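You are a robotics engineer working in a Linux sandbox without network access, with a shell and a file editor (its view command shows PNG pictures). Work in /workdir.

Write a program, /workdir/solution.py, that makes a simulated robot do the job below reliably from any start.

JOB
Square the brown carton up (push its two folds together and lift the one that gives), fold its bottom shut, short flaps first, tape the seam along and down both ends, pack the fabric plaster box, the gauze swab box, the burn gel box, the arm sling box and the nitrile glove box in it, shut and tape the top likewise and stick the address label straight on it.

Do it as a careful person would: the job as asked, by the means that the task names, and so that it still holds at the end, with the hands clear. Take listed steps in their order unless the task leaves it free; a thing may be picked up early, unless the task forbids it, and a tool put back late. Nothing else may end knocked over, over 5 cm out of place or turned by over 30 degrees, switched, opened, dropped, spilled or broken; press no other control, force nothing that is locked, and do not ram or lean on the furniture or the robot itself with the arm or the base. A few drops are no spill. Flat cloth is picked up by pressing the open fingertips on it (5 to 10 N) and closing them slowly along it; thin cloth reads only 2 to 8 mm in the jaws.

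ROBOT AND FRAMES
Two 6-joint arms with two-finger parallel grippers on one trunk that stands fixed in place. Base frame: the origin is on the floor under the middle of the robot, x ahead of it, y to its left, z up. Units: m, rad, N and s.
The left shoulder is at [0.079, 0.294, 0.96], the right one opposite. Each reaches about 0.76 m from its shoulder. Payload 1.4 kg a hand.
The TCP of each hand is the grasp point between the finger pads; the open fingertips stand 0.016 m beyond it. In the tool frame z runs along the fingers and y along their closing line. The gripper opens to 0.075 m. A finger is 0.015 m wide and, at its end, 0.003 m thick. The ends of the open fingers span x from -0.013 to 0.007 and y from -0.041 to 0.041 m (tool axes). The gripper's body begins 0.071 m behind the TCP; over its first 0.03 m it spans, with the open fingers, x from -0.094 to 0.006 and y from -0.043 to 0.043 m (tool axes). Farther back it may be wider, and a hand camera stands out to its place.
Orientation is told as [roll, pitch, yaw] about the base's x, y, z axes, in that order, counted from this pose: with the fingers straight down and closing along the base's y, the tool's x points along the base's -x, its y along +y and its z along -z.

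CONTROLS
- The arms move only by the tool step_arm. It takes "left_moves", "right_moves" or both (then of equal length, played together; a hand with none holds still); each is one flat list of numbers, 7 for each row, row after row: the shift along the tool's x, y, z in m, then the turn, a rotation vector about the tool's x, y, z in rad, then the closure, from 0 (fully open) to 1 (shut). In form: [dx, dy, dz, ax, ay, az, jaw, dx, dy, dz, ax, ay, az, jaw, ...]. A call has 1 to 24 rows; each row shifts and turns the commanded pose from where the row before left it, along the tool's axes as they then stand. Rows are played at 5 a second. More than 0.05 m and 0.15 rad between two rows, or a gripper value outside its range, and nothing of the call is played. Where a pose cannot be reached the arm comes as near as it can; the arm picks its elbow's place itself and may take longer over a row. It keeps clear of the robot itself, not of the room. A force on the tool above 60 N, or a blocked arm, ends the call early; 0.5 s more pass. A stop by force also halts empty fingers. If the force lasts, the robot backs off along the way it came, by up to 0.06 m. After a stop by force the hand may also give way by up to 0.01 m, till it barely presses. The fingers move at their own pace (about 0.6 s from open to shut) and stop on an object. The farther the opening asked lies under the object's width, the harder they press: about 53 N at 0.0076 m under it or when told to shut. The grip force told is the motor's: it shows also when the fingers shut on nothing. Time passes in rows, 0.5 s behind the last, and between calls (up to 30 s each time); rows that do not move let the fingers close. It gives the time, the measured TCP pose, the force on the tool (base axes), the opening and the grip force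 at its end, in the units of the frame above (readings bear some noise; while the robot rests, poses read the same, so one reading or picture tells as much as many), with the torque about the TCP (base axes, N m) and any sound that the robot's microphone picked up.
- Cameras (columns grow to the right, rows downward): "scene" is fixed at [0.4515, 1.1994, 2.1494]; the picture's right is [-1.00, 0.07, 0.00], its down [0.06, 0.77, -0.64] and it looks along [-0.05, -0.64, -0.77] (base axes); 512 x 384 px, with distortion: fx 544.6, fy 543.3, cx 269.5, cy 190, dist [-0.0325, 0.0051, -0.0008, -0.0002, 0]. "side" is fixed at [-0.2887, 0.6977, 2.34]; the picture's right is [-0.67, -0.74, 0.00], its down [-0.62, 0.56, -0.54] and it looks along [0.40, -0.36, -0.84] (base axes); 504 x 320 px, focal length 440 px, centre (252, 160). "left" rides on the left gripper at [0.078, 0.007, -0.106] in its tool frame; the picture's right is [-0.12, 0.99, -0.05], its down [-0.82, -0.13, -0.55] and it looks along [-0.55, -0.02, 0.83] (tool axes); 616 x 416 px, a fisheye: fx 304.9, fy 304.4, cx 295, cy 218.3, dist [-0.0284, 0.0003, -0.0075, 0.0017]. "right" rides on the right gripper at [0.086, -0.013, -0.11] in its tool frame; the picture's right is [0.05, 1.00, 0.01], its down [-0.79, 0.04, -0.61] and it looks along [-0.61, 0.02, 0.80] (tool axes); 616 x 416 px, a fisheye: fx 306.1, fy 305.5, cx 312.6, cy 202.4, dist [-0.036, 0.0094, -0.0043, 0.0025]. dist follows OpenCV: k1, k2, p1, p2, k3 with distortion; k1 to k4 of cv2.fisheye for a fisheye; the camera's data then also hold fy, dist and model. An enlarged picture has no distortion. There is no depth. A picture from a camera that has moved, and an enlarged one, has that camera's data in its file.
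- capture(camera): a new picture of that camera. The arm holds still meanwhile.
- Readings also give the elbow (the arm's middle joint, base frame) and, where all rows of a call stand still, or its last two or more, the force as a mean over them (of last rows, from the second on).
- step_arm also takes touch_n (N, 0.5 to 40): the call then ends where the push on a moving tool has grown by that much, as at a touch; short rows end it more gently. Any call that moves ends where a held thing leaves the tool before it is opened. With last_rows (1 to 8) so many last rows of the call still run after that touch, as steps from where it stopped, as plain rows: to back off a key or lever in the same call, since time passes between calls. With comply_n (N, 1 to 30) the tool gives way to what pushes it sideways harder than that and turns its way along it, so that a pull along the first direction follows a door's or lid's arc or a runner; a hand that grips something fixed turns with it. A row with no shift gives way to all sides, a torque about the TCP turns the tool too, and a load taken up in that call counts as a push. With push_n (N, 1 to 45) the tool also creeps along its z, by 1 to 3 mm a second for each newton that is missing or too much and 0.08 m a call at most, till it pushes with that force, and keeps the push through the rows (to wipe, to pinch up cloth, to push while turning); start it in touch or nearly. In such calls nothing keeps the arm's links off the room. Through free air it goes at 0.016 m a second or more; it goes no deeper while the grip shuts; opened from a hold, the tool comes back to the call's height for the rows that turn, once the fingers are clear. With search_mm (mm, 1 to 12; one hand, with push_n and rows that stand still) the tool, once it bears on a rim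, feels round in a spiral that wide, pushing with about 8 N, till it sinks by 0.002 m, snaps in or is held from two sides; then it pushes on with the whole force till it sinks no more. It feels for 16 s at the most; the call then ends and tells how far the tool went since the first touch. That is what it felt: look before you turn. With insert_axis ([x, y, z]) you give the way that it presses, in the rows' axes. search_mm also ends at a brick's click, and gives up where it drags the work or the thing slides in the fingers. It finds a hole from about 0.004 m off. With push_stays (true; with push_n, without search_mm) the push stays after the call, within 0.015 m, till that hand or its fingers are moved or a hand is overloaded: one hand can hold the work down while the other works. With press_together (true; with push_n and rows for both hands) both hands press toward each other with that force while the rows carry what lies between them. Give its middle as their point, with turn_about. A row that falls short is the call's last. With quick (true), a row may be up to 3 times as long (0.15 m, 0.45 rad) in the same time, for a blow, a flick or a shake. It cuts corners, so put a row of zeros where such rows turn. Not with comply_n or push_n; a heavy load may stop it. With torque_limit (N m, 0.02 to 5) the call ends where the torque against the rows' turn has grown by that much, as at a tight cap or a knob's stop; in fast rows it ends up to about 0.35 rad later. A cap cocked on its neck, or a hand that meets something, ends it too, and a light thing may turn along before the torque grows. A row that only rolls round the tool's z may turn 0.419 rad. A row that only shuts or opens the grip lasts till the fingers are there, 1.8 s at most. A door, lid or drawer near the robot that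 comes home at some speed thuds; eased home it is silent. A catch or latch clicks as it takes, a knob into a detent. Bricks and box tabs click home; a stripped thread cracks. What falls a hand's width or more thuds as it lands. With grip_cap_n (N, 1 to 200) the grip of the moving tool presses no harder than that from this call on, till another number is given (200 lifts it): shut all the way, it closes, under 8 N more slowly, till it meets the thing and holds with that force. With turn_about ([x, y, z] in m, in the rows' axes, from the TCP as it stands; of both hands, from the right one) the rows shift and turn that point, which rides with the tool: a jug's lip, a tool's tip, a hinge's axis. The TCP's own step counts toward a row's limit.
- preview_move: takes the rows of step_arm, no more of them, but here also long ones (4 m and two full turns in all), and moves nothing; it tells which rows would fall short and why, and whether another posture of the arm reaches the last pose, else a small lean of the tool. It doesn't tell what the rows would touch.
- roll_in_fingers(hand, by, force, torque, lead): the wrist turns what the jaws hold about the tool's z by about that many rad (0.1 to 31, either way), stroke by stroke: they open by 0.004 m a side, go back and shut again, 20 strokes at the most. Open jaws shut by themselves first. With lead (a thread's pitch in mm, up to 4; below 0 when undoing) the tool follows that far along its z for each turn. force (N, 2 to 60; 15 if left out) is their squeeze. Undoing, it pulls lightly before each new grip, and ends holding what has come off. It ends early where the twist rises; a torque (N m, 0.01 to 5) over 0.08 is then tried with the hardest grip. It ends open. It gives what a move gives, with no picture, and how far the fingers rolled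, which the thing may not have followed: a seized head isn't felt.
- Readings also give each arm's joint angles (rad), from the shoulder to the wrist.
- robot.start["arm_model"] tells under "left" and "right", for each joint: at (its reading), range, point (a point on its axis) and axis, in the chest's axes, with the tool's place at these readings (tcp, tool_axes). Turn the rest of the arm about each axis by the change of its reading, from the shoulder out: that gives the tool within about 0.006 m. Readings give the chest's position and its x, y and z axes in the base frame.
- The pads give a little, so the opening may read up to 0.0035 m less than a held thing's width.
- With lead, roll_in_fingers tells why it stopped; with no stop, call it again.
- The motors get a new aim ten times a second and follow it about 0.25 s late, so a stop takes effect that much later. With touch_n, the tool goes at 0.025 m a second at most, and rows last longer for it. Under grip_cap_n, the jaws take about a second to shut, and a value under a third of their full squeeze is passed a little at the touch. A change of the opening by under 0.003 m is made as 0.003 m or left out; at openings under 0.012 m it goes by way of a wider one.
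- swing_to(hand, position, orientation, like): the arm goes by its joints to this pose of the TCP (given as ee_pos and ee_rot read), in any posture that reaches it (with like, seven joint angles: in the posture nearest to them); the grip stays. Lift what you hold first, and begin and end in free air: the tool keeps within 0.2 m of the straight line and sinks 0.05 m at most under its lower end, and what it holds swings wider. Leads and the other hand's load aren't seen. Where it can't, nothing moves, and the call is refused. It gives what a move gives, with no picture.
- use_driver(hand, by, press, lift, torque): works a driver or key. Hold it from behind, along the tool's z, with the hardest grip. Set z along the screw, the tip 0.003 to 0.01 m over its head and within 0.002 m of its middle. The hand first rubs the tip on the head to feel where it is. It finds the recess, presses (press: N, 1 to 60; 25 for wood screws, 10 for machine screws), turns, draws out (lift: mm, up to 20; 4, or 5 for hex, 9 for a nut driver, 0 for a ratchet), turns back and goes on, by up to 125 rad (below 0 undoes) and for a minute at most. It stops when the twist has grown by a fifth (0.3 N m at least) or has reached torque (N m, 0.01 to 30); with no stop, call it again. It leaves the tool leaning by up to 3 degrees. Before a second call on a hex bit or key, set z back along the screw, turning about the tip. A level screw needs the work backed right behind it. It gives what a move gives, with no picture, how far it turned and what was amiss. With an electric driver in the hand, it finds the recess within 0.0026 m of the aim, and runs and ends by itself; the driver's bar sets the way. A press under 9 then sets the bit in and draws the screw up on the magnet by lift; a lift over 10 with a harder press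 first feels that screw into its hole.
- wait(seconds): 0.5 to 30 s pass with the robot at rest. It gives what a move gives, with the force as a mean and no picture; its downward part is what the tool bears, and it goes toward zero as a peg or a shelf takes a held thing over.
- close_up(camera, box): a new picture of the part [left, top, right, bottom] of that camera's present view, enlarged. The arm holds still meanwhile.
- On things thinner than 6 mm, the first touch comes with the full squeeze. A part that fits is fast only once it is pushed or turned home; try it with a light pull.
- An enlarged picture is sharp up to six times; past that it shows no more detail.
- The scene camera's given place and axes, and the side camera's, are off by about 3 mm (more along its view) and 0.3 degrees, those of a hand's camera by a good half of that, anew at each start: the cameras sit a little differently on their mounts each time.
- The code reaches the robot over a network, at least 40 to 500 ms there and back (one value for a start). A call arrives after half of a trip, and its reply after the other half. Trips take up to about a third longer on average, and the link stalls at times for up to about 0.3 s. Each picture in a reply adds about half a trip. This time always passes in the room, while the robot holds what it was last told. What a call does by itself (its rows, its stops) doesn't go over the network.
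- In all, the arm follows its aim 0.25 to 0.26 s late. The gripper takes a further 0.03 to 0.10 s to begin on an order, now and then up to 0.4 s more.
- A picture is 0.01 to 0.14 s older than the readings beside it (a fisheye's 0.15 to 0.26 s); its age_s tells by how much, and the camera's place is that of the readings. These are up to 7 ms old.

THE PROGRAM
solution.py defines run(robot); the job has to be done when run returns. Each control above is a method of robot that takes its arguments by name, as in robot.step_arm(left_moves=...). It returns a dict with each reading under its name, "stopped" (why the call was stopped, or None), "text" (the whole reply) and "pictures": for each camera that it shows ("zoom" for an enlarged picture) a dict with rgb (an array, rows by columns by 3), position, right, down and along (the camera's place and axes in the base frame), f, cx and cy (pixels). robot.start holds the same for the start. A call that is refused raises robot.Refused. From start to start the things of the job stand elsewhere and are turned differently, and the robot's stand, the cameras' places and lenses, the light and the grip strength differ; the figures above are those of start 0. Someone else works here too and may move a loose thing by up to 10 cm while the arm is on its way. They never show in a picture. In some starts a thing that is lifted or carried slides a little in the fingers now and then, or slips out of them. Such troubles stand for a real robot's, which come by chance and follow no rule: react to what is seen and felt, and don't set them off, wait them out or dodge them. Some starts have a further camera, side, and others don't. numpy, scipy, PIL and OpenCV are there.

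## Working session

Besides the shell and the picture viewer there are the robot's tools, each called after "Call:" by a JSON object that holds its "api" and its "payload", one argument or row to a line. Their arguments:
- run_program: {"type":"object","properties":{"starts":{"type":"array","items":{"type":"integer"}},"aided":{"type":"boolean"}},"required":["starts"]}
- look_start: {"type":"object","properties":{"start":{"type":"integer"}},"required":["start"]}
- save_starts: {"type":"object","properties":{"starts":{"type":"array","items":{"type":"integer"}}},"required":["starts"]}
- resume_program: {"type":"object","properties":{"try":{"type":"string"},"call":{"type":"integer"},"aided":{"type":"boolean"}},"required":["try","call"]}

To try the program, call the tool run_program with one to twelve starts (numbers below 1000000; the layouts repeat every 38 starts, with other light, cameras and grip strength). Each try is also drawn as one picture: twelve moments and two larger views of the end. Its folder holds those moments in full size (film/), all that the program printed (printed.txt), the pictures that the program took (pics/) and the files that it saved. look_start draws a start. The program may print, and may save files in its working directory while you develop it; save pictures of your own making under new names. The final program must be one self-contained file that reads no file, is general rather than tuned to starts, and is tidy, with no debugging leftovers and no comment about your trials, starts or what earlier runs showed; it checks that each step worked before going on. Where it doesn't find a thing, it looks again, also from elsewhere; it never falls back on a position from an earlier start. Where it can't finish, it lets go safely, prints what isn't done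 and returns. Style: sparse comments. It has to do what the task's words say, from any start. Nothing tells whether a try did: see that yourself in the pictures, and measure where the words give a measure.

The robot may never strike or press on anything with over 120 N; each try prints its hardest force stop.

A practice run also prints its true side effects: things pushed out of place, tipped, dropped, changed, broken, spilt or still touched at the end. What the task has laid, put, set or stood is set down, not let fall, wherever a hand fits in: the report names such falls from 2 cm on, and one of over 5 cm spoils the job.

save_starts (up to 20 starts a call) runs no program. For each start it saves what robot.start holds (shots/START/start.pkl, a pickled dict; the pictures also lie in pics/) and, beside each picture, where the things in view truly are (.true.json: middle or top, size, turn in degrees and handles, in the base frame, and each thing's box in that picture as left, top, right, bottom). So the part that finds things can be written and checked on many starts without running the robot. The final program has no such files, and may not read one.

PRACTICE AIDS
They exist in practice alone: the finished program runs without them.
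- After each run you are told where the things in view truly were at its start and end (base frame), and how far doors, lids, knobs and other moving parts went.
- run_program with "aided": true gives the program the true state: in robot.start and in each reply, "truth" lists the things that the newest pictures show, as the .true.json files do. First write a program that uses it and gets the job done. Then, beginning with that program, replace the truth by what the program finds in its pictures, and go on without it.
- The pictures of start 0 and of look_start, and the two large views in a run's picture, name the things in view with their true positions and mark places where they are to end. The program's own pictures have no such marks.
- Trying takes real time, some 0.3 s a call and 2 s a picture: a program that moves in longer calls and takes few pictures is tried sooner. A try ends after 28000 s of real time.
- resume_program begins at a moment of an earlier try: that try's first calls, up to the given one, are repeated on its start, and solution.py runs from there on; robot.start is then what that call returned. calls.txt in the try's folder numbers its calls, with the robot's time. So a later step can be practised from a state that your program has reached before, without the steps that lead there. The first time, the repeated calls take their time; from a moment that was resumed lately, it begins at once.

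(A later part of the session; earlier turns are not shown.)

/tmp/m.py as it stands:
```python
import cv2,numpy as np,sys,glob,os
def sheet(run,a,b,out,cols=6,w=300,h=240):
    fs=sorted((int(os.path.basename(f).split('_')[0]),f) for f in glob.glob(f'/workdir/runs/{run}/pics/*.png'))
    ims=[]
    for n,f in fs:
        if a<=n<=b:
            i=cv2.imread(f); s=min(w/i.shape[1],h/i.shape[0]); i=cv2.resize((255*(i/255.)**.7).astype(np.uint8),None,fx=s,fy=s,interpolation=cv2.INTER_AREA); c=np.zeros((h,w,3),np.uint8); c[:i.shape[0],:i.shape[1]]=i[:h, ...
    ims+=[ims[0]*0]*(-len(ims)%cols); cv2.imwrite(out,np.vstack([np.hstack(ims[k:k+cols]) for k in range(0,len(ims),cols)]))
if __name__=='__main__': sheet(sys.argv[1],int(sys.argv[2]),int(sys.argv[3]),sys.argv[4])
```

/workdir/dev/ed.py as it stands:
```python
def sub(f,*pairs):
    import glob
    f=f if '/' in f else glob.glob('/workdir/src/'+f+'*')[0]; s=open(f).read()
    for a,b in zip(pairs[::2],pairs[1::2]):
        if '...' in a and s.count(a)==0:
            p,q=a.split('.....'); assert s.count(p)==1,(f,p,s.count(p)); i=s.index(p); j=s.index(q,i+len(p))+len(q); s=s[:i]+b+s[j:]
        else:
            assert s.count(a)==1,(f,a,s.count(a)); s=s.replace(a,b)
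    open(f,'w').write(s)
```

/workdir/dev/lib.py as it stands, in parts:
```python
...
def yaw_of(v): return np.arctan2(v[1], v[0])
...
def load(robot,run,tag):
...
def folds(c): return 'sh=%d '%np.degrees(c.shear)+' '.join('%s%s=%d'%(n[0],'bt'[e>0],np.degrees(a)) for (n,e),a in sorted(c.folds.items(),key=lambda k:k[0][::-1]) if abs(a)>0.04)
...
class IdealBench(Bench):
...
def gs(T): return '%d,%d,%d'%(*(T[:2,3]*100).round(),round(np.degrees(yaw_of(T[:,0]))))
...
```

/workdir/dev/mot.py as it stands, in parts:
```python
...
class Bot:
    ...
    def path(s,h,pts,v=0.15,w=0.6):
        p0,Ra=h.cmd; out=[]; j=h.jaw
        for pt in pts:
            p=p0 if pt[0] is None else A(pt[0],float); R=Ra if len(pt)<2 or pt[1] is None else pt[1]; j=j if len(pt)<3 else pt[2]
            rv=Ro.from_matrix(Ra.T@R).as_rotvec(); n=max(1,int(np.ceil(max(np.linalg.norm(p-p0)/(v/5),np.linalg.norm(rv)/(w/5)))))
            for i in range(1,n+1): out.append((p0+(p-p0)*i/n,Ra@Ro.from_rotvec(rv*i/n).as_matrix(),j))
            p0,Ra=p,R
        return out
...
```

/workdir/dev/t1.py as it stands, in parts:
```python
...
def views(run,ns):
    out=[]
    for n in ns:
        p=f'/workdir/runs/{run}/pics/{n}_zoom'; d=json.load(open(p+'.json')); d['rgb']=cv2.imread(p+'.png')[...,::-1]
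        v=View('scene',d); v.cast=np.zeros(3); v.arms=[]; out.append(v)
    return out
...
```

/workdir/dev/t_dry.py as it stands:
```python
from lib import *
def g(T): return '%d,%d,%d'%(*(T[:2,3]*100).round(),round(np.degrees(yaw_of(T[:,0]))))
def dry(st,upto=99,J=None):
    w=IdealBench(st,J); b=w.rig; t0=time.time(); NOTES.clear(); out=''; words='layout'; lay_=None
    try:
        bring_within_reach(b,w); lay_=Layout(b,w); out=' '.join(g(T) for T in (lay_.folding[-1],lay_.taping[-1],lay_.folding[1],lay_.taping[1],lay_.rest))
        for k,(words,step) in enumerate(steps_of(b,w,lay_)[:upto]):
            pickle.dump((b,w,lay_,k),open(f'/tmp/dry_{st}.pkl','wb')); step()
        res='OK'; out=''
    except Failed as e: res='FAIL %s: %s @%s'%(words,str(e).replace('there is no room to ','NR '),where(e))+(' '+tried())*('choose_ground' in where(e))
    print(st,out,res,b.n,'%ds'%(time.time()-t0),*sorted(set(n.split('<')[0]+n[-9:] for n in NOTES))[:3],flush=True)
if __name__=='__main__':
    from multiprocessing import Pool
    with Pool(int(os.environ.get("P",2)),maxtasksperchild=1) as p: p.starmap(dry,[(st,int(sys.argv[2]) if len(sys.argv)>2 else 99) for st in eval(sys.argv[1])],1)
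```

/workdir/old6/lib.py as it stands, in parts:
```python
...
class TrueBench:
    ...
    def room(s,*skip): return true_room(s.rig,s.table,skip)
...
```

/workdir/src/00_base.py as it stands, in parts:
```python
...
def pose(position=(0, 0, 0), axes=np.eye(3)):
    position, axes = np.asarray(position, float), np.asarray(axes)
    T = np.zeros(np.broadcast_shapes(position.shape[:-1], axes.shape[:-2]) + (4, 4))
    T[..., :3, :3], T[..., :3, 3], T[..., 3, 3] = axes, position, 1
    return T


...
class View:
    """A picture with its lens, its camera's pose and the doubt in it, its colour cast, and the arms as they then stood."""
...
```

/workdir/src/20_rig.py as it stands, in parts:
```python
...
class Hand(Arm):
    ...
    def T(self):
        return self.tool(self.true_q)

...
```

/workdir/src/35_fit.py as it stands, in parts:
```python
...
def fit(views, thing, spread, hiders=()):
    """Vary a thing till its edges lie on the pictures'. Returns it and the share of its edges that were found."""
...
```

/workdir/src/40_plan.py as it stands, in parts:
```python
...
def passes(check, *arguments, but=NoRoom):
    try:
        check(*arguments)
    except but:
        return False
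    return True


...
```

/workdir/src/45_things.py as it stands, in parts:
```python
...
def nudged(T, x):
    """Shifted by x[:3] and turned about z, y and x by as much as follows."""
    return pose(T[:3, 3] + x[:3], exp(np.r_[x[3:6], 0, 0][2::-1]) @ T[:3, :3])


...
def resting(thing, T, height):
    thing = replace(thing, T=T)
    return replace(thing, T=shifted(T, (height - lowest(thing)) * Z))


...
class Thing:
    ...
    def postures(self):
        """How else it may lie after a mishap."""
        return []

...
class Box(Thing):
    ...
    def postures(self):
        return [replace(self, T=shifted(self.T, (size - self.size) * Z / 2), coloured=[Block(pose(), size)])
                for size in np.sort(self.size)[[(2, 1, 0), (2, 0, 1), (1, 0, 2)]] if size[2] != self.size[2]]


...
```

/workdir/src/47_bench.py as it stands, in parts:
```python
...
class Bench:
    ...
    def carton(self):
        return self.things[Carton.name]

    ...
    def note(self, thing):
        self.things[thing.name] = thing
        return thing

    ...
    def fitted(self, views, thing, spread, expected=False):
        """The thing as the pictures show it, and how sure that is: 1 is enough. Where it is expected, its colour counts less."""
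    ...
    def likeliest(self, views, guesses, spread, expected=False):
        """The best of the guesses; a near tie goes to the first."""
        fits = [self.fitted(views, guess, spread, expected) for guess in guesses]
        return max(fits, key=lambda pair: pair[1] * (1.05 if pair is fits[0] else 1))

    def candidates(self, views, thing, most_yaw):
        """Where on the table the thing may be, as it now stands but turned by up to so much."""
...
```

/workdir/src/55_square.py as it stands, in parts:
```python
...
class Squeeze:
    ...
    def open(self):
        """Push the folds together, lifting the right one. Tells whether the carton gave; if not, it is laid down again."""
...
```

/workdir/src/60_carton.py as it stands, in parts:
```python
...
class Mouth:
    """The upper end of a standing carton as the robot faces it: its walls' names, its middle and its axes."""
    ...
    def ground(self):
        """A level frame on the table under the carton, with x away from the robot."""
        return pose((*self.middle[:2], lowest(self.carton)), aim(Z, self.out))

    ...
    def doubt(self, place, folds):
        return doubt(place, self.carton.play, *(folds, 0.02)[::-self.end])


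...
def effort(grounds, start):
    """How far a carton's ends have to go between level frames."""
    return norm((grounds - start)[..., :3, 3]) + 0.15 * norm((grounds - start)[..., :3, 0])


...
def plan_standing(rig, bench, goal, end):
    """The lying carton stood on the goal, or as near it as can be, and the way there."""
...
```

View /workdir/view/m551.png

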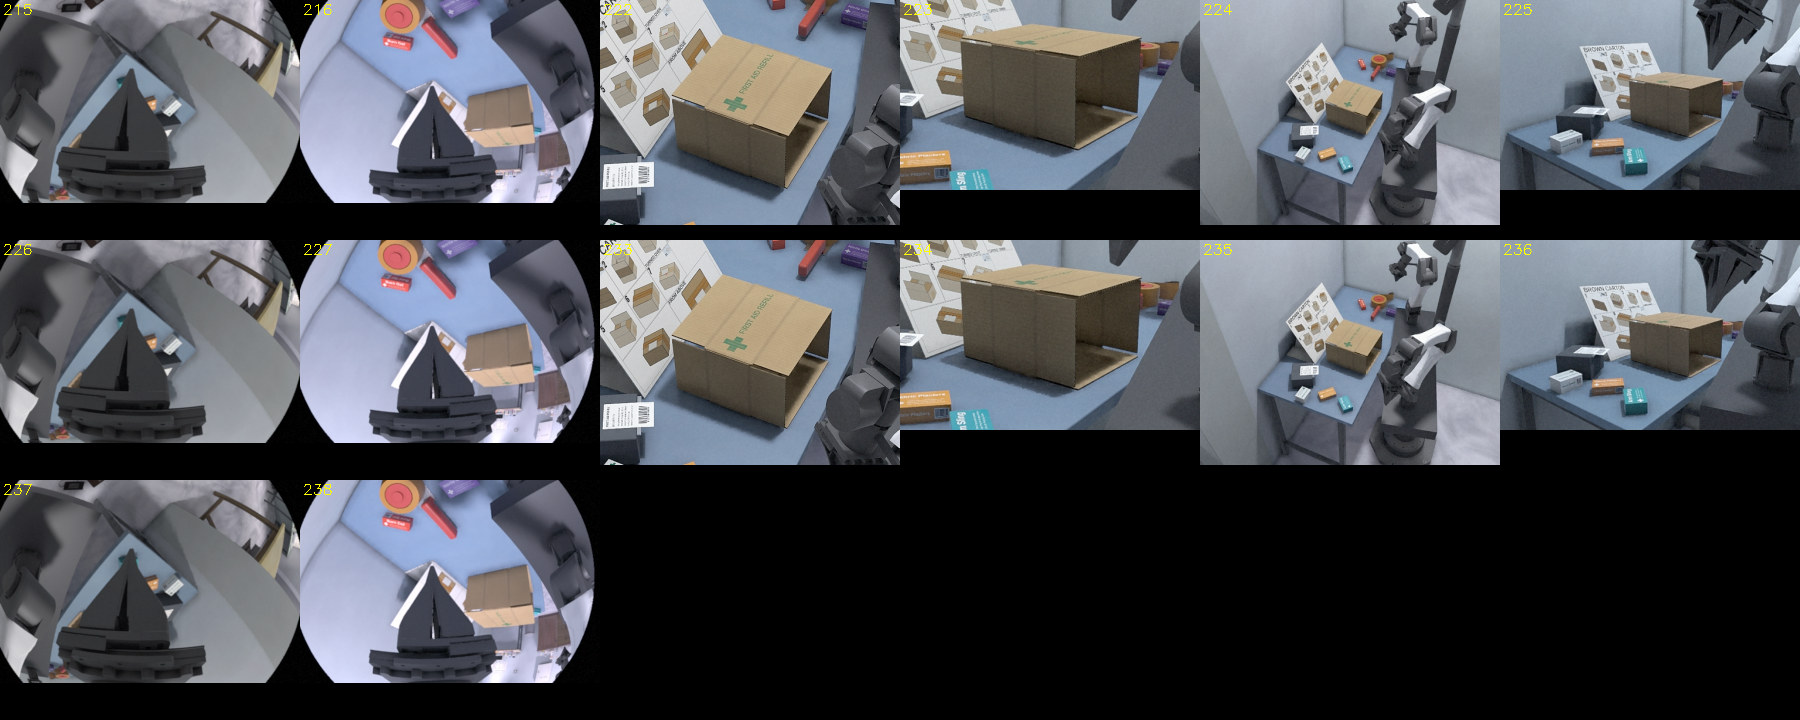

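```bash
cd /workdir; cat src/65_flaps.py; cat src/70_tape.py; cat src/80_label.py
```

```text
# ---------------------------------------------------------------- flaps

SHANK = vec(-0.008, 0, -0.004)
STRADDLE = 0.06
SHORT_STEPS = np.linspace(0, 1, 11)
FAR_FOLDS, NEAR_FOLDS = rad(vec(0, 15, 30, 45, 55, 63, 70)), rad(np.arange(0, 91, 10))


def dipped(direction, dip):
    return direction * np.cos(dip) - Z * np.sin(dip)


def short_flap_way(hand, mouth, room, neighbours, last=rad(135)):
    """Aims that fold a short flap far past flat, since it springs back. The fingers straddle its edge, so that a pad bears on it."""
    name = getattr(mouth, hand.name)
    folds = np.interp(SHORT_STEPS, (0, 1), (mouth.fold(name) - rad(10), last))
    # An open tube tends back toward flat, which jams the flaps; fingers that start nearer its folds and move across keep it square.
    skews = np.clip(0.055 * (rad(94) - mouth.carton.shear), 0, 0.008) * (mouth.end == BOTTOM) * np.interp(SHORT_STEPS, (0.1, 0.4), (1, 0))
    flaps, inward = [mouth.folded(fold).flap(name, mouth.end)[0] for fold in folds], -mouth.folded(FLAT).wall(name)[0][:3, 1]
    dips, leans, twists = np.array(list(product(np.arange(0.6, 2.2, 0.15), np.arange(-1.05, 1.06, 0.15), np.arange(-2, 3) / 4))).T
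    axes = turn(Z, twists) @ turn(inward, leans) @ turn(np.cross(Z, inward), dips) @ aim(inward, np.cross(Z, inward))
    holds = touching((0, 0, 0), axes, (0, -STRADDLE / 2, 0.016))[:, None] @ pose(axes=turn(Z, (0, np.pi)))
    stations = []
    for flap, fold, skew, neighbour in zip(flaps, folds, skews, neighbours):
        tip_first = (dips < max(fold, 1.4)) & (axes[:, :, 2] @ flap[:3, 1] < -np.cos(1.1 + max(1.2 - fold, 0)))
        spot = at(flap, (-skew, CARD / 2, np.interp(fold, (1.3, 2.1), (0.06, 0.044)))) - 0.012 * mouth.out
        T = shifted(holds[tip_first & (np.abs(twists) <= max(fold / 2, 0))].reshape(-1, 4, 4), spot)
        stations.append((T, [*room, *TRUNK, neighbour, *eased(mouth.folded(fold).blocks(), 0.008)]))
    way = feasible(*best_way(hand, stations, STRADDLE), "fold the short flaps")
    return [Aim(T, STRADDLE, -3.5 * (step > 0) * flap[:3, 1]) for T, flap, step in zip(way, flaps, SHORT_STEPS)]


def half_space(hand, mouth):
    return [Block(pose(mouth.place(0.1 * hand.side, 0, 0.25), aim(Z, mouth.along)), (0.2, 0.28, 0.42))] * len(SHORT_STEPS)


def short_flap_ways(rig, mouth, room):
    """Both hands' aims that fold both short flaps at once, so that the carton stays put."""
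    left, right = rig.hands
    way = short_flap_way(right, mouth, room, half_space(left, mouth))
    return {left: short_flap_way(left, mouth, room, [right.obstacle(goal.T, STRADDLE) for goal in way]), right: way}


def braced_ways(hand, other, mouth, room):
    """Both hands' aims that fold one short flap, while the other hand's fingertips back the opposite wall."""
    way, inward = short_flap_way(hand, mouth, room, half_space(other, mouth), rad(105)), hand.side * mouth.along
    T = touching(mouth.place(up=-0.02) - (HALF + 0.007) * inward, facing(dipped(inward, 0.7), 0.7))
    costs = unease(other, T, room + TRUNK + mouth.carton.blocks(*WALLS, slack=0.004), 0)
    T = feasible(T[costs.argmin()], costs.min(), "back the carton")
    return {hand: way, other: [Aim(shifted(T, 0.005 * (step > 0) * inward), 0, max(-0.7 * goal.push @ inward, 0) * inward)
                               for goal, step in zip(way, SHORT_STEPS)]}


def press_short_flaps(rig, bench, ways):
    mouth = Mouth(bench.carton)
    for hand, way in ways.items():
        hover(rig, hand, way[0].T, bench.room(), way[0].gap, way=Z)
    seen = bench.confirm(mouth.carton).T @ inv(mouth.carton.T)
    ways = {hand: [replace(goal, T=seen @ goal.T) for goal in way] for hand, way in ways.items()}
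    for hand, way in ways.items():
        reach(rig, hand, way[0].T, bench.room(), way[0].gap, way=Z)
    done = rig.lead({hand: way[1:] for hand, way in ways.items()}, 3, lag=0.03)
    rig.call("wait", seconds=10)
    rig.move({hand: [goal.T for goal in way[done:2:-1] + way[2:3]] for hand, way in ways.items()}, 0.06)
    bench.note(mouth.folded(1.3))
    for hand in rig.hands:
        withdraw(rig, hand, bench.room() + [Block(mouth.ground(), 2 * vec(HALF_WIDTH, LENGTH, mouth.middle[2] + 0.06 - bench.table))], way=Z)
    stand_clear(rig, bench)
    bench.find(mouth.folded(1.35), mouth.folded(0.7), spread=mouth.doubt(0.01, 0.14))


def fold_short_flaps(rig, bench, ground, end):
    """A flap that is far behind the other is first brought up alone, or the carton would slide away."""
    for _ in range(3):
        stand(rig, bench, ground, end)
        mouth, room = Mouth(bench.carton), bench.room(Carton)
        behind, ahead = sorted(rig.hands, key=lambda hand: mouth.fold(getattr(mouth, hand.name)))
        alone = mouth.fold(getattr(mouth, behind.name)) < min(mouth.fold(getattr(mouth, ahead.name)) - 0.25, 0.8)
        press_short_flaps(rig, bench, braced_ways(behind, ahead, mouth, room) if alone else short_flap_ways(rig, mouth, room))
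        if min(bench.gauge(mouth.flaps("left", "right"))) > (1.1 if end == BOTTOM else 0.9):
            return
    raise Failed("a short flap does not stay folded")


def edge_way(hand, mouth, folds, obstacles, askew=0.36):
    """Aims that bear the near flap down with the fingers lying across its edge."""
    stations = []
    for fold in folds:
        carton = mouth.folded(FLAT, fold, 0.8)
        edge = at(carton.flap(mouth.near, mouth.end)[0], FLAP * Z)
        T = touching(edge + 0.05 * Z, facing(dipped(mouth.out, max(fold - 0.7, 0)), askew), SHANK)
        for _ in range(8):
            T = shifted(T, -clearance(placed(T, tool_balls(0)), [carton.panels()[mouth.near, mouth.end]])[:, None] * Z)
        stations.append((T, obstacles + TRUNK + carton.blocks(*mouth.flaps(mouth.near), slack=0.01)))
    way = feasible(*best_way(hand, stations, 0, room=0.01), "fold the near flap")
    leans = np.maximum(0.38 - folds / 3, 0)
    forces = np.minimum(0.35, folds - folds[0]) / (FLAP * np.sin(folds + leans))
    return [Aim(T, 0, force * dipped(mouth.out, FLAT - lean), SHANK) for T, lean, force in zip(way, leans, forces)]


def over_short_flaps(mouth, up):
    """The right hand's pose with its tips over one short flap, its heel over the other and its wrist away from the far flap."""
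    axes = turn(mouth.along, rad(-10)) @ turn(Z, rad(-9)) @ aim(dipped(mouth.along, rad(51)), Z)
    return touching(mouth.place(0.06, -0.005, up), axes, (-0.006, 0, 0.016))


def far_holds(mouth, flap, alongs=(0.095,)):
    return pinches(at(flap, 0.058 * Z) + np.outer(alongs, mouth.along), flap[:3, 1], 0.06)


def far_flap_way(rig, mouth, room):
    """Poses of the left hand as it folds the far flap in a pinch, beside the right hand and out of the near flap's way."""
    left, right = rig.hands
    folds = np.maximum(FAR_FOLDS, mouth.fold(mouth.far))
    swept = [mouth.folded(FLAT, 0, fold).panels()[mouth.far, mouth.end] for fold in FAR_FOLDS[:3]]
    holding = np.array([over_short_flaps(mouth, up) for up in (-0.007, 0.05)])
    feasible(None, unease(right, holding, room + TRUNK + swept, 0).max(), "hold the short flaps")
    flaps = mouth.carton.flap(mouth.far, mouth.end, folds)[0]
    holds = inv(flaps[0]) @ far_holds(mouth, flaps[0], (0.095, 0.102))
    costs = np.array([unease(left, flap @ holds, [*room, *TRUNK, right.obstacle(over_short_flaps(mouth, 0.07 * (fold > 0.8)), 0),
                                                  *mouth.folded(1.8, 0, fold).blocks(*mouth.flaps(mouth.far))], CARD)
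                      for flap, fold in zip(flaps, folds)])
    passing = [mouth.folded(FLAT, fold).panels()[mouth.near, mouth.end] for fold in NEAR_FOLDS[:4]]
    blocking = 0.002 - clearance(placed(flaps[4] @ holds, tool_balls(CARD)), passing, 0.002)
    k = np.argmin(costs[:5].sum(axis=0) + np.minimum(costs[5:], 8).sum(axis=0) + 2000 * blocking + 500 * np.abs(holds[:, 0, 3]))
    return feasible(flaps @ holds[k], costs[:5, k].max(), "take hold of the far flap")[costs[:, k] < 100]


def check_flaps(rig, mouth, room):
    """Raises NoRoom unless the flaps can be folded where the carton stands. Returns the left hand's hold on the far flap."""
    wedged = Mouth(Mouth(mouth.folded(FLAT)).folded(0, 0, 0))
    hold = far_flap_way(rig, wedged, room)[3]
    edge_way(rig.right, wedged, NEAR_FOLDS[::3], room + [rig.left.obstacle(hold, CARD)])
    short_flap_ways(rig, Mouth(mouth.folded(0, 0, 0)), room)
    return hold


def fold_near_flap(rig, bench, way):
    """The left hand bears the far flap down on the short flaps, so that they let the near flap pass."""
    left, right = rig.hands
    mouth = Mouth(bench.carton)
    plan = right, mouth, np.maximum(NEAR_FOLDS, mouth.fold(mouth.near) - 0.1), bench.room(Carton) + [left.obstacle()]
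    aims = edge_way(*plan) if passes(edge_way, *plan) else edge_way(*plan, 0.6)
    aims += aims[-1:]
    reach(rig, right, shifted(aims[0].T, 0.012 * Z), bench.room(), 0, way=Z)
    rig.go(left, *[Aim(T, 0, -5 * Z) for T in way], speed=0.05, spin=0.3)
    holds = [way[-1]] * 4 + [between(way[-1], way[0], 0.5)] + [way[0]] * len(aims)
    rig.lead({right: aims, left: [Aim(T, 0, -4 * Z - goal.push * (0.6, 0.6, 0)) for T, goal in zip(holds, aims)]}, 3)
    rig.go(left, way[0])
    rig.call("wait", seconds=4)
    rig.go(right, *[goal.T for goal in aims[:3:-1]], shifted(aims[4].T, 0.03 * Z), speed=0.05)
    folded = bench.note(mouth.folded(FLAT, 0.85, 0.8))
    make_way(rig, right, bench.room() + mouth.carton.blocks())
    bench.note(bench.glance(folded, spread=mouth.doubt(0.006, 0.1)) or folded)
    bench.gauge(mouth.flaps(mouth.near))


def fold_long_flaps(rig, bench, ground, by_way_of):
    """The right hand keeps the short flaps down till the far flap has passed over them. Then the carton is drawn to a level frame."""
    left, right = rig.hands
    if not passes(far_flap_way, rig, Mouth(bench.carton), bench.room(Carton)):
        stand(rig, bench, by_way_of, Mouth(bench.carton).end)
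    mouth = Mouth(bench.carton)
    way = far_flap_way(rig, mouth, bench.room(Carton))
    pinch_flap(rig, bench, left, way[0], 0.05)
    if max(mouth.fold(mouth.near), mouth.fold(mouth.far)) < 0.5:
        reach(rig, right, over_short_flaps(mouth, 0.035), bench.room(), 0, way=Z)
        rig.go(right, Aim(over_short_flaps(mouth, -0.007), 0, -1.5 * Z), speed=0.04)
    rig.go(left, *[Aim(T, 0, -3 * Z) for T in way[1:4]], speed=0.05, spin=0.3)
    begun = bench.note(mouth.folded(FLAT, mouth.fold(mouth.near), 0.8))
    withdraw(rig, right, bench.room(), way=Z)
    bench.note(bench.glance(begun, spread=mouth.doubt(0.005, 0.08)) or begun)
    for _ in range(3):
        if Mouth(bench.carton).fold(mouth.near) < 0.62:
            fold_near_flap(rig, bench, way[3:])
    if Mouth(bench.carton).fold(mouth.near) < 0.45:
        raise Failed("the near flap does not stay folded")
    draw_along(rig, bench, ground, 0.58 * FAR_FOLDS[len(way) - 1])


def draw_along(rig, bench, ground, far):
    """Draw the carton to a level frame by its far flap and let that spring back to an angle."""
    mouth, left = Mouth(bench.carton), rig.left
    drag = between(mouth.ground(), ground, np.linspace(0.2, 1, 5)) @ inv(mouth.ground()) @ left.T
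    rig.go(left, *drag[left.joints(drag)[1] > 0.02], speed=0.06, spin=0.3)
    rig.settle(left, 0.003)
    rig.grip(left, 0.025)
    mouth = Mouth(mouth.moved_to(ground))
    bench.note(mouth.folded(1.45, 0.85, far))
    withdraw(rig, left, bench.room())
    stand_clear(rig, bench)
    bench.find(bench.carton, spread=mouth.doubt(0.009, 0.14))
    if min(bench.gauge(mouth.flaps(mouth.near, mouth.far))) < 0.35:
        raise Failed("a long flap does not stay folded")


def draw_again(rig, bench, ground):
    mouth, left, room = Mouth(bench.carton), rig.left, bench.room(Carton) + TRUNK
    holds = far_holds(mouth, mouth.carton.flap(mouth.far, mouth.end)[0])
    costs = unease(left, holds, room + mouth.folded(1.8, 1.2).blocks(*mouth.flaps(mouth.far)), 0.03)
    costs += unease(left, ground @ inv(mouth.ground()) @ holds, room, CARD)
    pinch_flap(rig, bench, left, feasible(holds[costs.argmin()], costs.min(), "take hold of the far flap"), 0.03)
    draw_along(rig, bench, ground, mouth.fold(mouth.far))


# ---------------------------------------------------------------- taping

TAB, PIN = 0.05, 16.0
ASIDE = vec(1.2, 0.6, 1.2, 1.1, 0, 0)
FIRST_SLANT, LAST_SLANT, CUT_SLANT = rad(-6), rad(54), rad(30)


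def gun_at(mouth, along, up, slant):
    """The gun's pose for a place of its roller."""
    return pose(mouth.place(along, 0, up), aim(-mouth.out, dipped(-mouth.along, FLAT - slant))) @ pose(-ROLLER)


def on_face(face, place, lift=0.0):
    """The roller's place and the gun's slant on one of the three faces, so far along the tape from the middle of the top."""
    lift += ROLLER_RADIUS
    along, up = ((-HALF - lift, place + HALF), (place, lift), (HALF + lift, HALF - place))[face]
    return along, up, np.interp(place, (-0.07, 0.09), (FIRST_SLANT, LAST_SLANT))


def gun_stations(mouth):
    """Poses of the gun along its run: three while the left hand holds the flaps, then one, then three while it braces the carton."""
    return np.array([gun_at(mouth, *station) for station in (
        on_face(0, -HALF - TAB, 0.04), on_face(1, 0.012 - HALF), on_face(1, -0.04), (HALF + 0.008, 0.016, LAST_SLANT),
        on_face(2, HALF + 0.01, 0.004), on_face(2, HALF + TAB), (HALF + 0.016, -TAB, CUT_SLANT + 0.07))])


def with_gun(rig, stations, hold):
    return [Cluster(np.vstack([rig.right.obstacle(T @ hold, GUN.size[1]).balls, placed(T, GUN.balls())])) for T in stations]


def taping_costs(rig, mouth, room):
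    costs = grasp_costs(rig, GUN, gun_stations(mouth), room + [rig.left.obstacle(rig.left.tool(ASIDE))], GUN.size[1]).max(axis=0)
    holds = GUN.holds()[0]
    costs[0] = costs[:, (holds[:, 0, 0] < 0.9) | (holds[:, 0, 2] < -0.1)] = 1e4
    return costs + 3 * holds[:, 0, 2]


def flap_holding_axes(mouth):
    return aim(dipped(-mouth.along, 1.05), mouth.along)


def bracing_pose(rig, mouth, hold, room, berth=0.04):
    """How the left hand can pin the carton down with both fingertips, beside the gun, and at what cost."""
    spots = np.array(list(product((0, 0.03, 0.055, 0.075), (0.03, 0.04, 0.05))))
    axes = (turn(Z, np.arange(40) * np.pi / 20)[:, None] @ DOWN @ turn(Y, rad(vec(-39, -30, -20, 0, 20, 30, 38)))).reshape(-1, 3, 3)
    T = np.vstack([touching(mouth.place(*spot, 0.002), axes) for spot in spots])
    left, stations, out = rig.left, gun_stations(mouth)[4:], np.repeat(spots[:, 1], len(axes))
    cost = unease(left, T, room + TRUNK + with_gun(rig, stations, hold) + mouth.carton.blocks(*mouth.flaps()), STRADDLE, 0.025)
    cost += 20 * (out - 0.03) + 100 * (out + STRADDLE / 2 * np.abs(T[:, :3, 1] @ mouth.out) > 0.072)

    # The robot keeps the arms' ordered postures apart, and under load these are nearer each other than the true ones.
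    q = left.joints(T[cost < 100])[0] + left.torques(left.joints(T[cost.argmin()])[0], TIP, -PIN * Z) / STIFFNESS
    raised = [rig.right.obstacle(shifted(station, 0.045 * Z) @ hold, GUN.size[1]) for station in stations]
< truncated lines 261-262 >
...cost = T[cost < 100], cost[cost < 100] + 3125 * (berth - clear) ** 2
    return Aim(T[cost.argmin()], None, -PIN * np.interp(clear[cost.argmin()], (-0.004, 0.012), (0.65, 1)) * Z), cost.min()


def check_taping(rig, mouth, room, most=100):
    mouth = Mouth(mouth.folded(FLAT, FLAT, FLAT))
    costs = taping_costs(rig, mouth, room)[1]
    hold = feasible(GUN.holds()[0][costs.argmin()], costs.min(), "tape the carton")
    holding = touching(mouth.place(0.04), flap_holding_axes(mouth))
    feasible(None, unease(rig.left, holding[None], room + with_gun(rig, gun_stations(mouth)[:3], hold), 0.05)[0], "hold the flaps")
    feasible(None, 100 / most * bracing_pose(rig, mouth, hold, room)[1], "hold the carton with ease")


class Strip:
    """A run of the tape gun over a carton's seam: up the right end, along the top and down the left end."""

    def __init__(self, rig, mouth):
        self.rig, self.hand, self.mouth = rig, rig.right, mouth
        self.roller = at(inv(self.hand.hold), ROLLER)
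        self.normals = (-mouth.along, Z, mouth.along)
        self.off, self.extra = np.zeros(3), np.zeros(3)

    def aim(self, along, up, slant, push=0.0):
        return Aim(shifted(gun_at(self.mouth, along, up, slant), self.off) @ self.hand.hold, 0, self.extra + push, self.roller)

    def on(self, face, place, force=0.0, lift=0.0):
        return self.aim(*on_face(face, place, lift), -force * self.normals[face])

    def go(self, *aims, speed=0.03):
        """Where the left hand bears on the carton, it takes up the roller's sideways push."""
        ways, left = {self.hand: aims}, self.rig.left
        if left.goal.push.any():
            ways[left] = [replace(left.goal, push=left.goal.push - (goal.push - self.hand.goal.push) * (0.8, 0.8, 0)) for goal in aims]
        self.rig.move(ways, speed, 0.3)

    def hover(self, *aims):
        self.extra = np.zeros(3)
        self.go(*[replace(goal, push=self.extra) for goal in (self.hand.goal, *aims)], speed=0.04)
        self.rig.settle(self.hand, 0.002, self.roller)

    def press(self, face, place, force):
        """Roll to a place, easing off if caught on an edge. Tells whether tape came off the roll."""
        normal = self.normals[face]
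        self.go(self.on(face, place, force))
        lacking = self.hand.lacking()
        self.extra = self.extra + 0.5 * (lacking - normal * (lacking @ normal))
        self.extra *= 2.5 / max(norm(self.extra), 2.5)
        self.off = self.off - 0.7 * normal * (self.hand.miss @ normal)
        if norm(self.off) > 0.03:
            raise Failed("the carton gives way to the roller")
        if abs(self.hand.miss @ np.cross(normal, self.mouth.out)) > 0.01:
            self.hover(self.on(face, place + 0.003, lift=0.003))
        return self.rig.hears("rip")

    def roll(self, face, start, end, force, near=0.016):
        """Lay tape along a face till near an end; where it stops coming off the roll, go back and press harder."""
        place, tries = start, 0
        self.laid = start if self.press(face, start, force / 2) else start - 0.005
        while tries < 4:
            if self.press(face, place, force + (0.7, 1.2, 0.7)[face] * tries):
                self.laid = place
            if end - self.laid < near:
                return True
            if place == end or place - self.laid > 0.028:
                tries += 1
                place = max(self.laid, start - 0.003 * tries)
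            else:
                place = min(end, place + (0.006 if end - place < 0.04 else 0.009))
        return False

    def cut(self):
        """Tip the gun on to its blade with a light touch, so that the roller lays no more, and press till the tape parts."""
        steps = [(slant, 1.5) for slant in np.linspace(LAST_SLANT, CUT_SLANT, 4)] + [(CUT_SLANT - 0.03 * k, 3 + 0.8 * k) for k in range(7)]
        for slant, force in steps:
            self.go(self.aim(HALF + ROLLER_RADIUS, -TAB, slant, -force * self.mouth.along))
            parted = self.rig.hears("snap")
            if parted:
                break
        self.extra = np.zeros(3)
        self.rig.move({self.hand: [self.aim(HALF + 0.022, -TAB, slant)], self.rig.left: [self.rig.left.goal.T]})
        return parted


def hold_long_flaps(rig, bench):
    """Bring both long flaps down between the left hand's fingertips, and keep them there."""
    mouth, left = Mouth(bench.carton), rig.left
    flaps, aims = mouth.flaps(mouth.near, mouth.far), []

    def spots(share, radius=0.053):
        frames = [mouth.carton.flap(*flap, share * FLAT + (1 - share) * mouth.carton.folds[flap])[0] for flap in flaps]
        return np.array([at(T, (0, CARD / 2, radius)) for T in frames])

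    for share in (*np.linspace(0, 1, 7), 1):
        near, far = spots(share)
        axes = turn(mouth.along, np.arcsin(unit(near - far)[2])) @ flap_holding_axes(mouth)
        aims.append(Aim(touching((near + far) / 2 + 0.04 * mouth.along, axes), min(OPEN_WIDTH, norm(far - near)), -PIN * (0.1 + 0.9 * share) * Z))
    above = Aim(shifted(aims[0].T, np.mean(spots(0, FLAP) - spots(0), axis=0) + 0.01 * Z), OPEN_WIDTH)
    reach(rig, left, above.T, bench.room(), OPEN_WIDTH, way=Z)
    seen = bench.confirm(mouth.carton).T @ inv(mouth.carton.T)
    above, *aims = (replace(goal, T=seen @ goal.T) for goal in (above, *aims))
    rig.lead({left: [above, *aims]}, 4, True)
    shut = Mouth(bench.carton).folded(FLAT, FLAT, FLAT)
    bench.note(bench.glance(shut, bench.carton, spread=mouth.doubt(0.005, 0.02)) or shut)
    if min(bench.gauge(flaps)) < 1.1:
        rig.go(left, *[Aim(goal.T, goal.gap) for goal in aims[::-1]], above, speed=0.04)
        raise Failed("a long flap is not held down")
    return Mouth(bench.note(Mouth(bench.carton).folded(FLAT, FLAT, FLAT)))


def brace(rig, bench):
    """Where the robot balks at bringing its arms so near each other, the left one gives the right a wider berth."""
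    for berth in (0.04, 0.08, 0.2):
        goal, _ = bracing_pose(rig, Mouth(bench.carton), rig.right.hold, bench.room(Carton), berth)
        if passes(reach, rig, rig.left, shifted(goal.T, 0.008 * Z), bench.room() + [rig.right.obstacle()], STRADDLE, but=Balked):
            break
    rig.lead({rig.left: [replace(goal, push=-3 * Z), goal]}, 3, True)


def let_go_of_top(rig, bench, way):
    rig.go(rig.left, rig.left.goal.T)
    withdraw(rig, rig.left, bench.room() + [rig.right.obstacle()], way=way)
    return passes(travel, rig, rig.left, rig.left.tool(ASIDE), bench.room())


def lay_strip(rig, bench):
    costs = taping_costs(rig, Mouth(bench.carton), bench.room(Carton, GUN))
    fetch(rig, bench, GUN, feasible(costs, costs.min(), "tape the carton"))
    travel(rig, rig.right, gun_stations(Mouth(bench.carton))[0] @ rig.right.hold, bench.room())
    rig.settle(rig.right, 0.002)
    if bench.see_held(rig.right) > 0.12:
        raise Failed("the tape gun has turned in the fingers")
    mouth = hold_long_flaps(rig, bench)
    strip = Strip(rig, mouth)
    strip.hover(strip.on(0, -HALF - TAB, lift=0.004))
    if not strip.roll(0, -HALF - TAB, -HALF - 0.008, 5):
        raise Failed("the tape does not take")
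    strip.hover(strip.aim(-HALF - 0.014, 0.008, FIRST_SLANT), strip.aim(-HALF - 0.006, 0.017, FIRST_SLANT),
                strip.on(1, 0.017 - HALF, lift=0.004))
    laid = [strip.roll(1, 0.017 - HALF, -0.036, 6, 0.027)]
    feasible(None, 100 * (not let_go_of_top(rig, bench, Z + mouth.along)), "take the left hand off the seam")
    laid.append(strip.roll(1, strip.laid + 0.005, HALF - 0.009, 7))
    strip.hover(strip.on(1, HALF - 0.011, lift=0.004), strip.aim(HALF + 0.008, 0.016, LAST_SLANT),
                strip.aim(HALF + 0.019, 0.006, LAST_SLANT), strip.on(2, HALF + 0.014, lift=0.004))
    brace(rig, bench)
    laid += [strip.roll(2, HALF + 0.014, HALF + TAB, 5), strip.cut()]
    if all(laid):
        bench.note(mouth.carton.sealed(mouth.end))
    let_go_of_top(rig, bench, Z + mouth.out)
    withdraw(rig, rig.right, bench.room(), way=Z + 0.6 * mouth.along)


def tape_seam(rig, bench, ground, by_way_of):
    mouth = Mouth(bench.carton)
    if mouth.end not in bench.carton.taped:
        check = partial(check_taping, rig, room=bench.room(Carton, GUN))
        if not (passes(check, mouth) or passes(draw_again, rig, bench, ground)
                or passes(slide, rig, bench, lambda grounds: 400 * effort(grounds, ground), (), partial(check, most=8))):
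            slide(rig, bench, lambda grounds: 100 * effort(grounds, by_way_of))
            draw_again(rig, bench, ground)
        lay_strip(rig, bench)
        put_back(rig, bench, rig.right, TAPING_GRASPS)
    sprung = replace(Mouth(bench.carton).folded(1.45, 0.85, 0.6), taped=bench.carton.taped - {mouth.end})
    if mouth.end not in bench.find(bench.carton, sprung).taped:
        raise Failed("the tape did not take all along the seam")


# ---------------------------------------------------------------- the label

LABEL_PITCH = 0.35


def label_over(place, hold, up, back=0.0):
    """The tool's pose that holds the label over its place, far end down."""
    return shifted(turned(place @ hold, at(place, hold[:3, 3]), place[:3, 1], LABEL_PITCH), up * Z - back * place[:3, 0])


def pressing_axes(hand, bench, mouth, spots, obstacles=()):
    """Axes for shut fingertips that suit all the spots on the carton's top, and their cost."""
    axes, around = facing(-Z, 0.9), [*bench.room(Carton), *TRUNK, *mouth.carton.blocks(*mouth.flaps(), slack=0.02), *obstacles]
    cost = sum(unease(hand, touching(spot, axes), around, 0, 0.025) for spot in spots) + 3 * (1 + axes[:, 2, 2])
    return axes[cost.argmin()], cost.min()


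def way_off_label(place, hold):
    return [label_over(place, hold, *step) for step in ((0.012, -0.001), (0.012, 0.015), (0.015, 0.04))]


def pinning_pose(rig, bench, mouth, hand, hold, place):
    """How the other hand can pin the label while this one leaves it, and at what cost."""
    spot, leaving = at(place, 0.02 * X), [hand.obstacle(T, 0.008) for T in way_off_label(place, hold)[::2]]
    axes, cost = pressing_axes(rig.other(hand), bench, mouth, [spot], leaving)
    return touching(spot, axes), cost


def plan_label(rig, bench, mouth):
    """The hand, its hold, how far it bends the label's free end up, and the label's place: lengthwise in the middle of a long flap."""
    feeder, room = bench.things[FEEDER.name], bench.room(Carton, FEEDER) + mouth.carton.blocks()
    places = [pose(mouth.place(0, out), aim(Z, way * mouth.along)) for out, way in product((-0.039, 0.039), (-1, 1))]
    over = np.array([label_over(place, pose(-0.045 * X), 0.012) @ pose(0.045 * X) for place in places])
    pitches = vec(0.1, 0.25, 0.4, 0.55)
    bends = turned(pose(), -0.016 * X, Y, pitches)
    taking = sum(grasp_costs(rig, LABEL, feeder.T @ pose(off) @ bends, room + eased(feeder.blocks()[1:], 0.008))
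                 for off in (0 * X, -0.035 * X, vec(-0.05, 0, 0.04))) / 3
    taking = np.where(taking > 33, 1e4, taking + 6 * pitches[:, None, None] ** 2)
    costs = grasp_costs(rig, LABEL, over, room + feeder.blocks(), 0.008) + taking.min(axis=0)
    costs[costs > np.sort(costs, axis=None)[30]] = 1e4
    for k, hand, hold in np.argwhere(costs < 100):
        costs[k, hand, hold] += min(pinning_pose(rig, bench, mouth, rig.hands[hand], LABEL.holds()[0][hold], places[k])[1], 40)
    k, hand, hold = feasible(least(costs), costs.min(), "take the label")
    return rig.hands[hand], LABEL.holds()[0][hold], bends[taking[:, hand, hold].argmin()], places[k]


def take_label(rig, bench):
    feeder, plan = bench.things[FEEDER.name], partial(plan_label, rig, bench)
    if not passes(plan, Mouth(bench.find(bench.carton))):
        start = swivel(rig, bench).ground()
        slide(rig, bench, lambda grounds: 25 * effort(grounds, start), (), plan)
    hand, hold, bend, place = plan(Mouth(bench.carton))
    bench.label = inv(bench.carton.T) @ place
    make_way(rig, rig.other(hand), bench.room())
    travel(rig, hand, feeder.T @ pose((-0.035, 0, 0.06)) @ bend @ hold, bench.room(), LABEL.opening)
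    T = bench.confirm(feeder).T
    rig.go(hand, T @ pose(-0.035 * X) @ bend @ hold, T @ bend @ hold, speed=0.05)
    rig.settle(hand, 0.001)
    rig.grip(hand, 0)
    hand.carry(replace(LABEL, T=T), inv(T @ bend) @ hand.T)
    rig.go(hand, *T @ pose([(-0.015, 0, 0.012), (-0.05, 0, 0.04), (-0.055, 0, 0.08)]) @ bend @ hold, speed=0.025)
    if bench.glance(feeder, wariness=0.9):
        hand.carry()
        raise Failed("the label did not come off the feeder")


def pin_label(rig, bench, hand, T, cost):
    reach(rig, hand, shifted(feasible(T, cost, "pin the label"), 0.015 * Z), bench.room(), 0, way=Z)
    rig.go(hand, Aim(T, 0, -6 * Z), speed=0.03, rest=2)


def stick_label(rig, bench):
    """Lay the label on, far end first. The other hand pins it there while the fingers come off its glue."""
    hand, other = sorted(rig.hands, key=lambda hand: hand.thing is None)
    if not hand.thing:
        return
    travel(rig, hand, label_over(bench.carton.T @ bench.label, hand.hold, 0.08, -0.017), bench.room())
    place, hold = bench.find(bench.carton).T @ bench.label, hand.hold
    rig.go(hand, label_over(place, hold, 0.06, -0.017), speed=0.04)
    rig.settle(hand)
    way = way_off_label(place, hold)
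    rig.go(hand, label_over(place, hold, 0.05, -0.017), label_over(place, hold, 0.03, -0.006), way[0], speed=0.02)
    hand.carry()
    passes(pin_label, rig, bench, other, *pinning_pose(rig, bench, Mouth(bench.carton), hand, hold, place), but=Failed)
    rig.grip(hand, 0.008)
    off = passes(rig.move, {hand: way[1:]}, 0.02, but=Balked)
    rig.go(other, other.goal.T, shifted(other.goal.T, 0.015 * Z), speed=0.04)
    withdraw(rig, other, bench.room() + [hand.obstacle()], way=Z + place[:3, 0])
    if not off:
        make_way(rig, other, bench.room())
        rig.go(hand, way[-1], speed=0.02)
    withdraw(rig, hand, bench.room() + [other.obstacle()], way=Z - place[:3, 0])


def press_label(rig, bench):
    """Dab the label down all over; wiping would drag the carton along."""
    place = bench.carton.T @ bench.label
    spots = at(place, [(x, y, 0) for x, y in ((0, 0), (-0.032, 0), (-0.036, 0.02), (-0.036, -0.02), (0.036, -0.02), (0.036, 0.02))])
    hand = min(rig.hands, key=lambda hand: norm(hand.base - place[:3, 3]))
    stand_clear(rig, bench)
    poses = touching(spots, feasible(*pressing_axes(hand, bench, Mouth(bench.carton), spots[2:]), "press the label on"))
    reach(rig, hand, shifted(poses[0], 0.015 * Z), bench.room(), 0, way=Z)
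    for T in poses:
        rig.go(hand, shifted(T, 0.012 * Z), T, *[Aim(T, 0, -9 * Z)] * 3, T, shifted(T, 0.012 * Z), speed=0.04)
    withdraw(rig, hand, bench.room(), way=Z)
    stand_clear(rig, bench)
    place = bench.find(bench.carton).T @ bench.label
    label = bench.glance(replace(LABEL, T=shifted(place, 0.0015 * Z)))
    if not label or apart(label.T, place)[1] > rad(6):
        raise Failed("the label is not seen to lie straight on the carton")
```

```bash
cd /workdir; cat > dev/t3.py <<'EOF'
from lib import *
def views(run,ns):
    out=[]
    for n in ns:
        p=f'/workdir/runs/{run}/pics/{n}_zoom'; d=json.load(open(p+'.json')); d['rgb']=cv2.imread(p+'.png')[...,::-1]
        v=View('scene',d); v.cast=np.zeros(3); v.arms=[]; out.append(v)
    return out
rig,w,lay_,k=pickle.load(open('/tmp/up19b.pkl','rb'))
f,s=fit(views('160_start551',(233,234)),w.carton,doubt(0.014,0.1,0.1,0.1)); print(s,folds(f),f.T[:3,3],w.carton.T[:3,3],np.degrees(yaw_of(f.T[:,0])))
def one(j):
    rig,w,lay_,k=pickle.load(open('/tmp/up19b.pkl','rb')); t=time.time(); w.note(f); l=w.things['leaflet']; w.note(replace(l,T=nudged(l.T,j[:4]))); g=nudged(lay_.folding[-1],j[4:])
    try: u,h,way=plan_standing(rig,w,g,-1); print(j,gs(g),'->',gs(Mouth(u).ground()),h.name,passes(check_flaps,rig,Mouth(u),w.room(Carton)),'%.0fs'%(time.time()-t),flush=True)
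    except NoRoom as e: print(j,'FAIL',e,'%.0fs'%(time.time()-t),flush=True)
from multiprocessing import Pool
with Pool(2) as p: p.map(one,[(0,0,0,0,0,0,0,0),(-.015,0,0,0,0,0,0,0),(-.03,0,0,0,0,0,0,0),(0,0,0,0,0,.06,0,.2),(-.015,0,0,0,0,-.03,0,-.2)],1)
EOF
timeout 60 dev/py t3.py; python3 /tmp/m.py 160_start532 720 745 view/m532.png
```

```text
0.34087187 sh=89 rb=-3 lt=-3 [ 0.376 -0.082  0.82 ] [ 0.369 -0.072  0.819] -105.72440183950584
(0, 0, 0, 0, 0, 0, 0, 0) 35,-16,25 -> 35,-16,25 right True 1s
(-0.015, 0, 0, 0, 0, 0, 0, 0) 35,-16,25 -> 35,-16,25 right True 1s
(-0.03, 0, 0, 0, 0, 0, 0, 0) 35,-16,25 -> 35,-16,25 right True 1s
(0, 0, 0, 0, 0, 0.06, 0, 0.2) 35,-10,36 -> 35,-10,36 right True 1s
(-0.015, 0, 0, 0, 0, -0.03, 0, -0.2) 35,-19,14 -> 33,-19,25 right True 4s
```

View /workdir/view/m532.png

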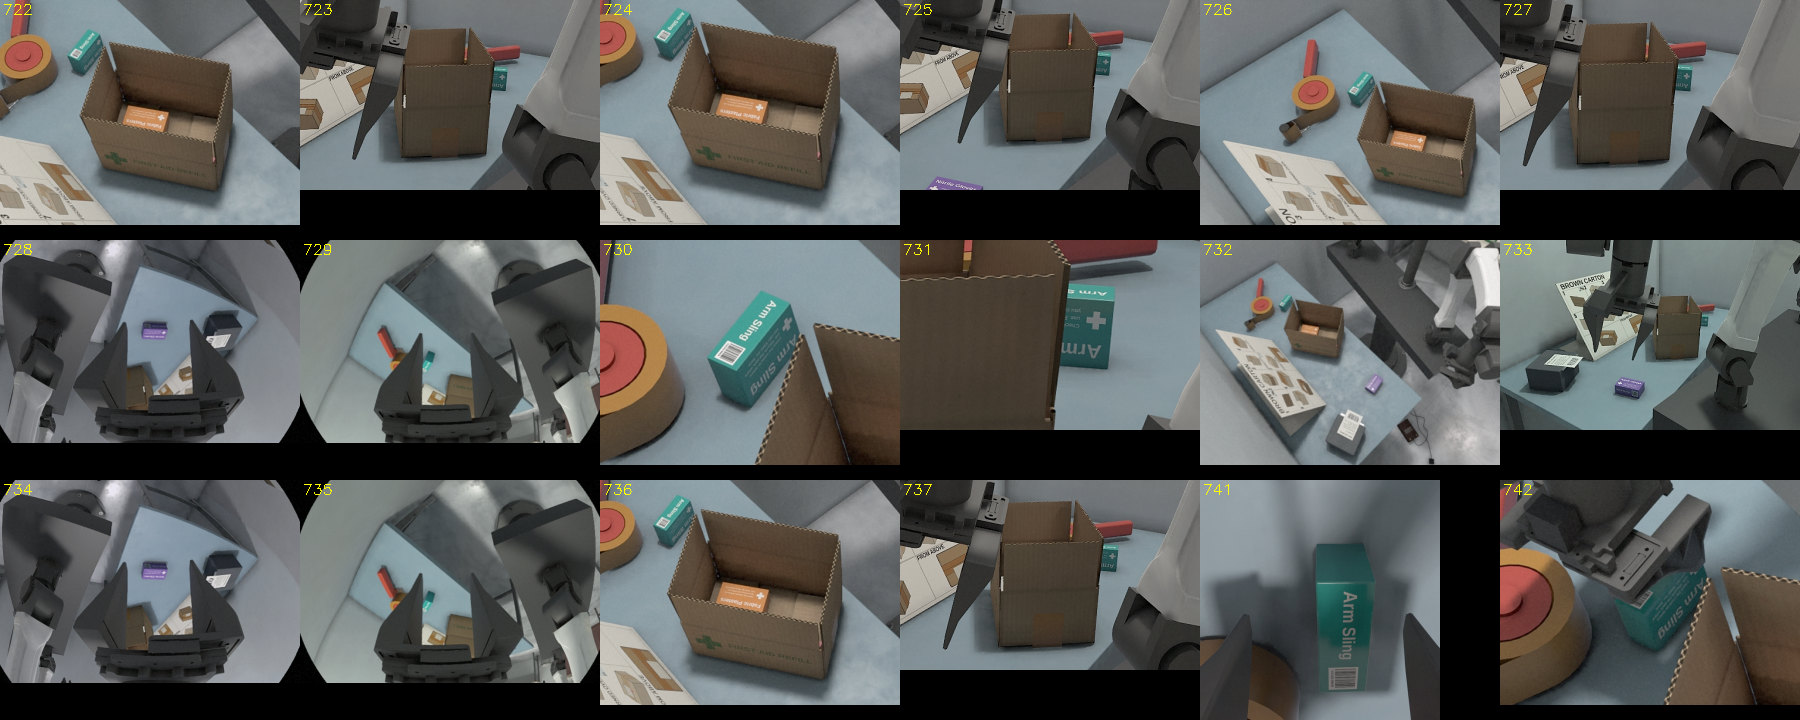

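```bash
cd /workdir; cat > /tmp/e3.py <<'EOF'
import sys; sys.path.insert(0,'/workdir/dev')
from ed import sub
sub('90','''0.5 if isinstance(trouble, Moved) else 1''','''0.5 if isinstance(trouble, (Moved, NoRoom)) else 1''',
'''bench.slack += 0.003 * isinstance(trouble, NoRoom)''','''bench.slack = min(bench.slack + 0.003 * isinstance(trouble, NoRoom), 0.018)''')
EOF
grep -q "Moved, NoRoom" src/90_run.py || python3 /tmp/e3.py; grep -n "^class" src/00_base.py
cat > dev/t4.py <<'EOF'
from lib import *
def views(run,ns):
    out=[]
    for n in ns:
        p=f'/workdir/runs/{run}/pics/{n}_zoom'; d=json.load(open(p+'.json')); d['rgb']=cv2.imread(p+'.png')[...,::-1]
        v=View('scene',d); v.cast=np.zeros(3); v.arms=[]; out.append(v)
    return out
w=IdealBench(0); box=w.things['arm sling box']; w.things={}; w.table=.737; box=w.note(resting(box,pose((.5,-.27,0)),w.table))
for ns,fine in (((726,727),(730,731)),((726,),(730,))):
    vs=views('160_start532',ns)
    for g in (box,*box.postures()):
        t=time.time(); b,s=w.likeliest(vs,list(w.candidates(vs,g,g.half_turn)),g.spread); f,s2=w.fitted(views('160_start532',fine),b,g.spread,True); print(ns,g.size,b.T[:3,3],round(s,2),round(s2,2),'%.1fs'%(time.time()-t))
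for k in (8,33):
    rig,w,lay_=pickle.load(open(f'/tmp/last{k}.pkl','rb')); print(k,effort(Mouth(w.carton).ground(),lay_.folding[1]))
EOF
(P=1 timeout 150 dev/py t_dry.py '[8]' > /tmp/o8.txt 2>&1 &); timeout 60 dev/py t4.py; P=1 timeout 150 dev/py t_dry.py '[33]'; cat /tmp/o8.txt
```

```text
19:class Failed(Exception):
23:class NoRoom(Failed):
27:class Balked(Failed):
31:class Moved(Failed):
112:class View:
190:class Arm:
(726, 727) [0.076 0.049 0.029] [ 0.488 -0.292  0.751] 0.63 0.79 0.3s
(726, 727) [0.076 0.029 0.049] [ 0.5   -0.282  0.762] 0.99 1.02 0.3s
(726, 727) [0.049 0.029 0.076] [ 0.491 -0.265  0.775] 0.74 0.81 0.4s
(726,) [0.076 0.049 0.029] [ 0.488 -0.292  0.752] 1.03 1.14 0.2s
(726,) [0.076 0.029 0.049] [ 0.495 -0.284  0.762] 1.24 1.65 0.2s
(726,) [0.049 0.029 0.076] [ 0.491 -0.265  0.775] 0.86 1.02 0.3s
8 0.03142156589858472
33 0.07038858378950305
33  OK 654 87s
```

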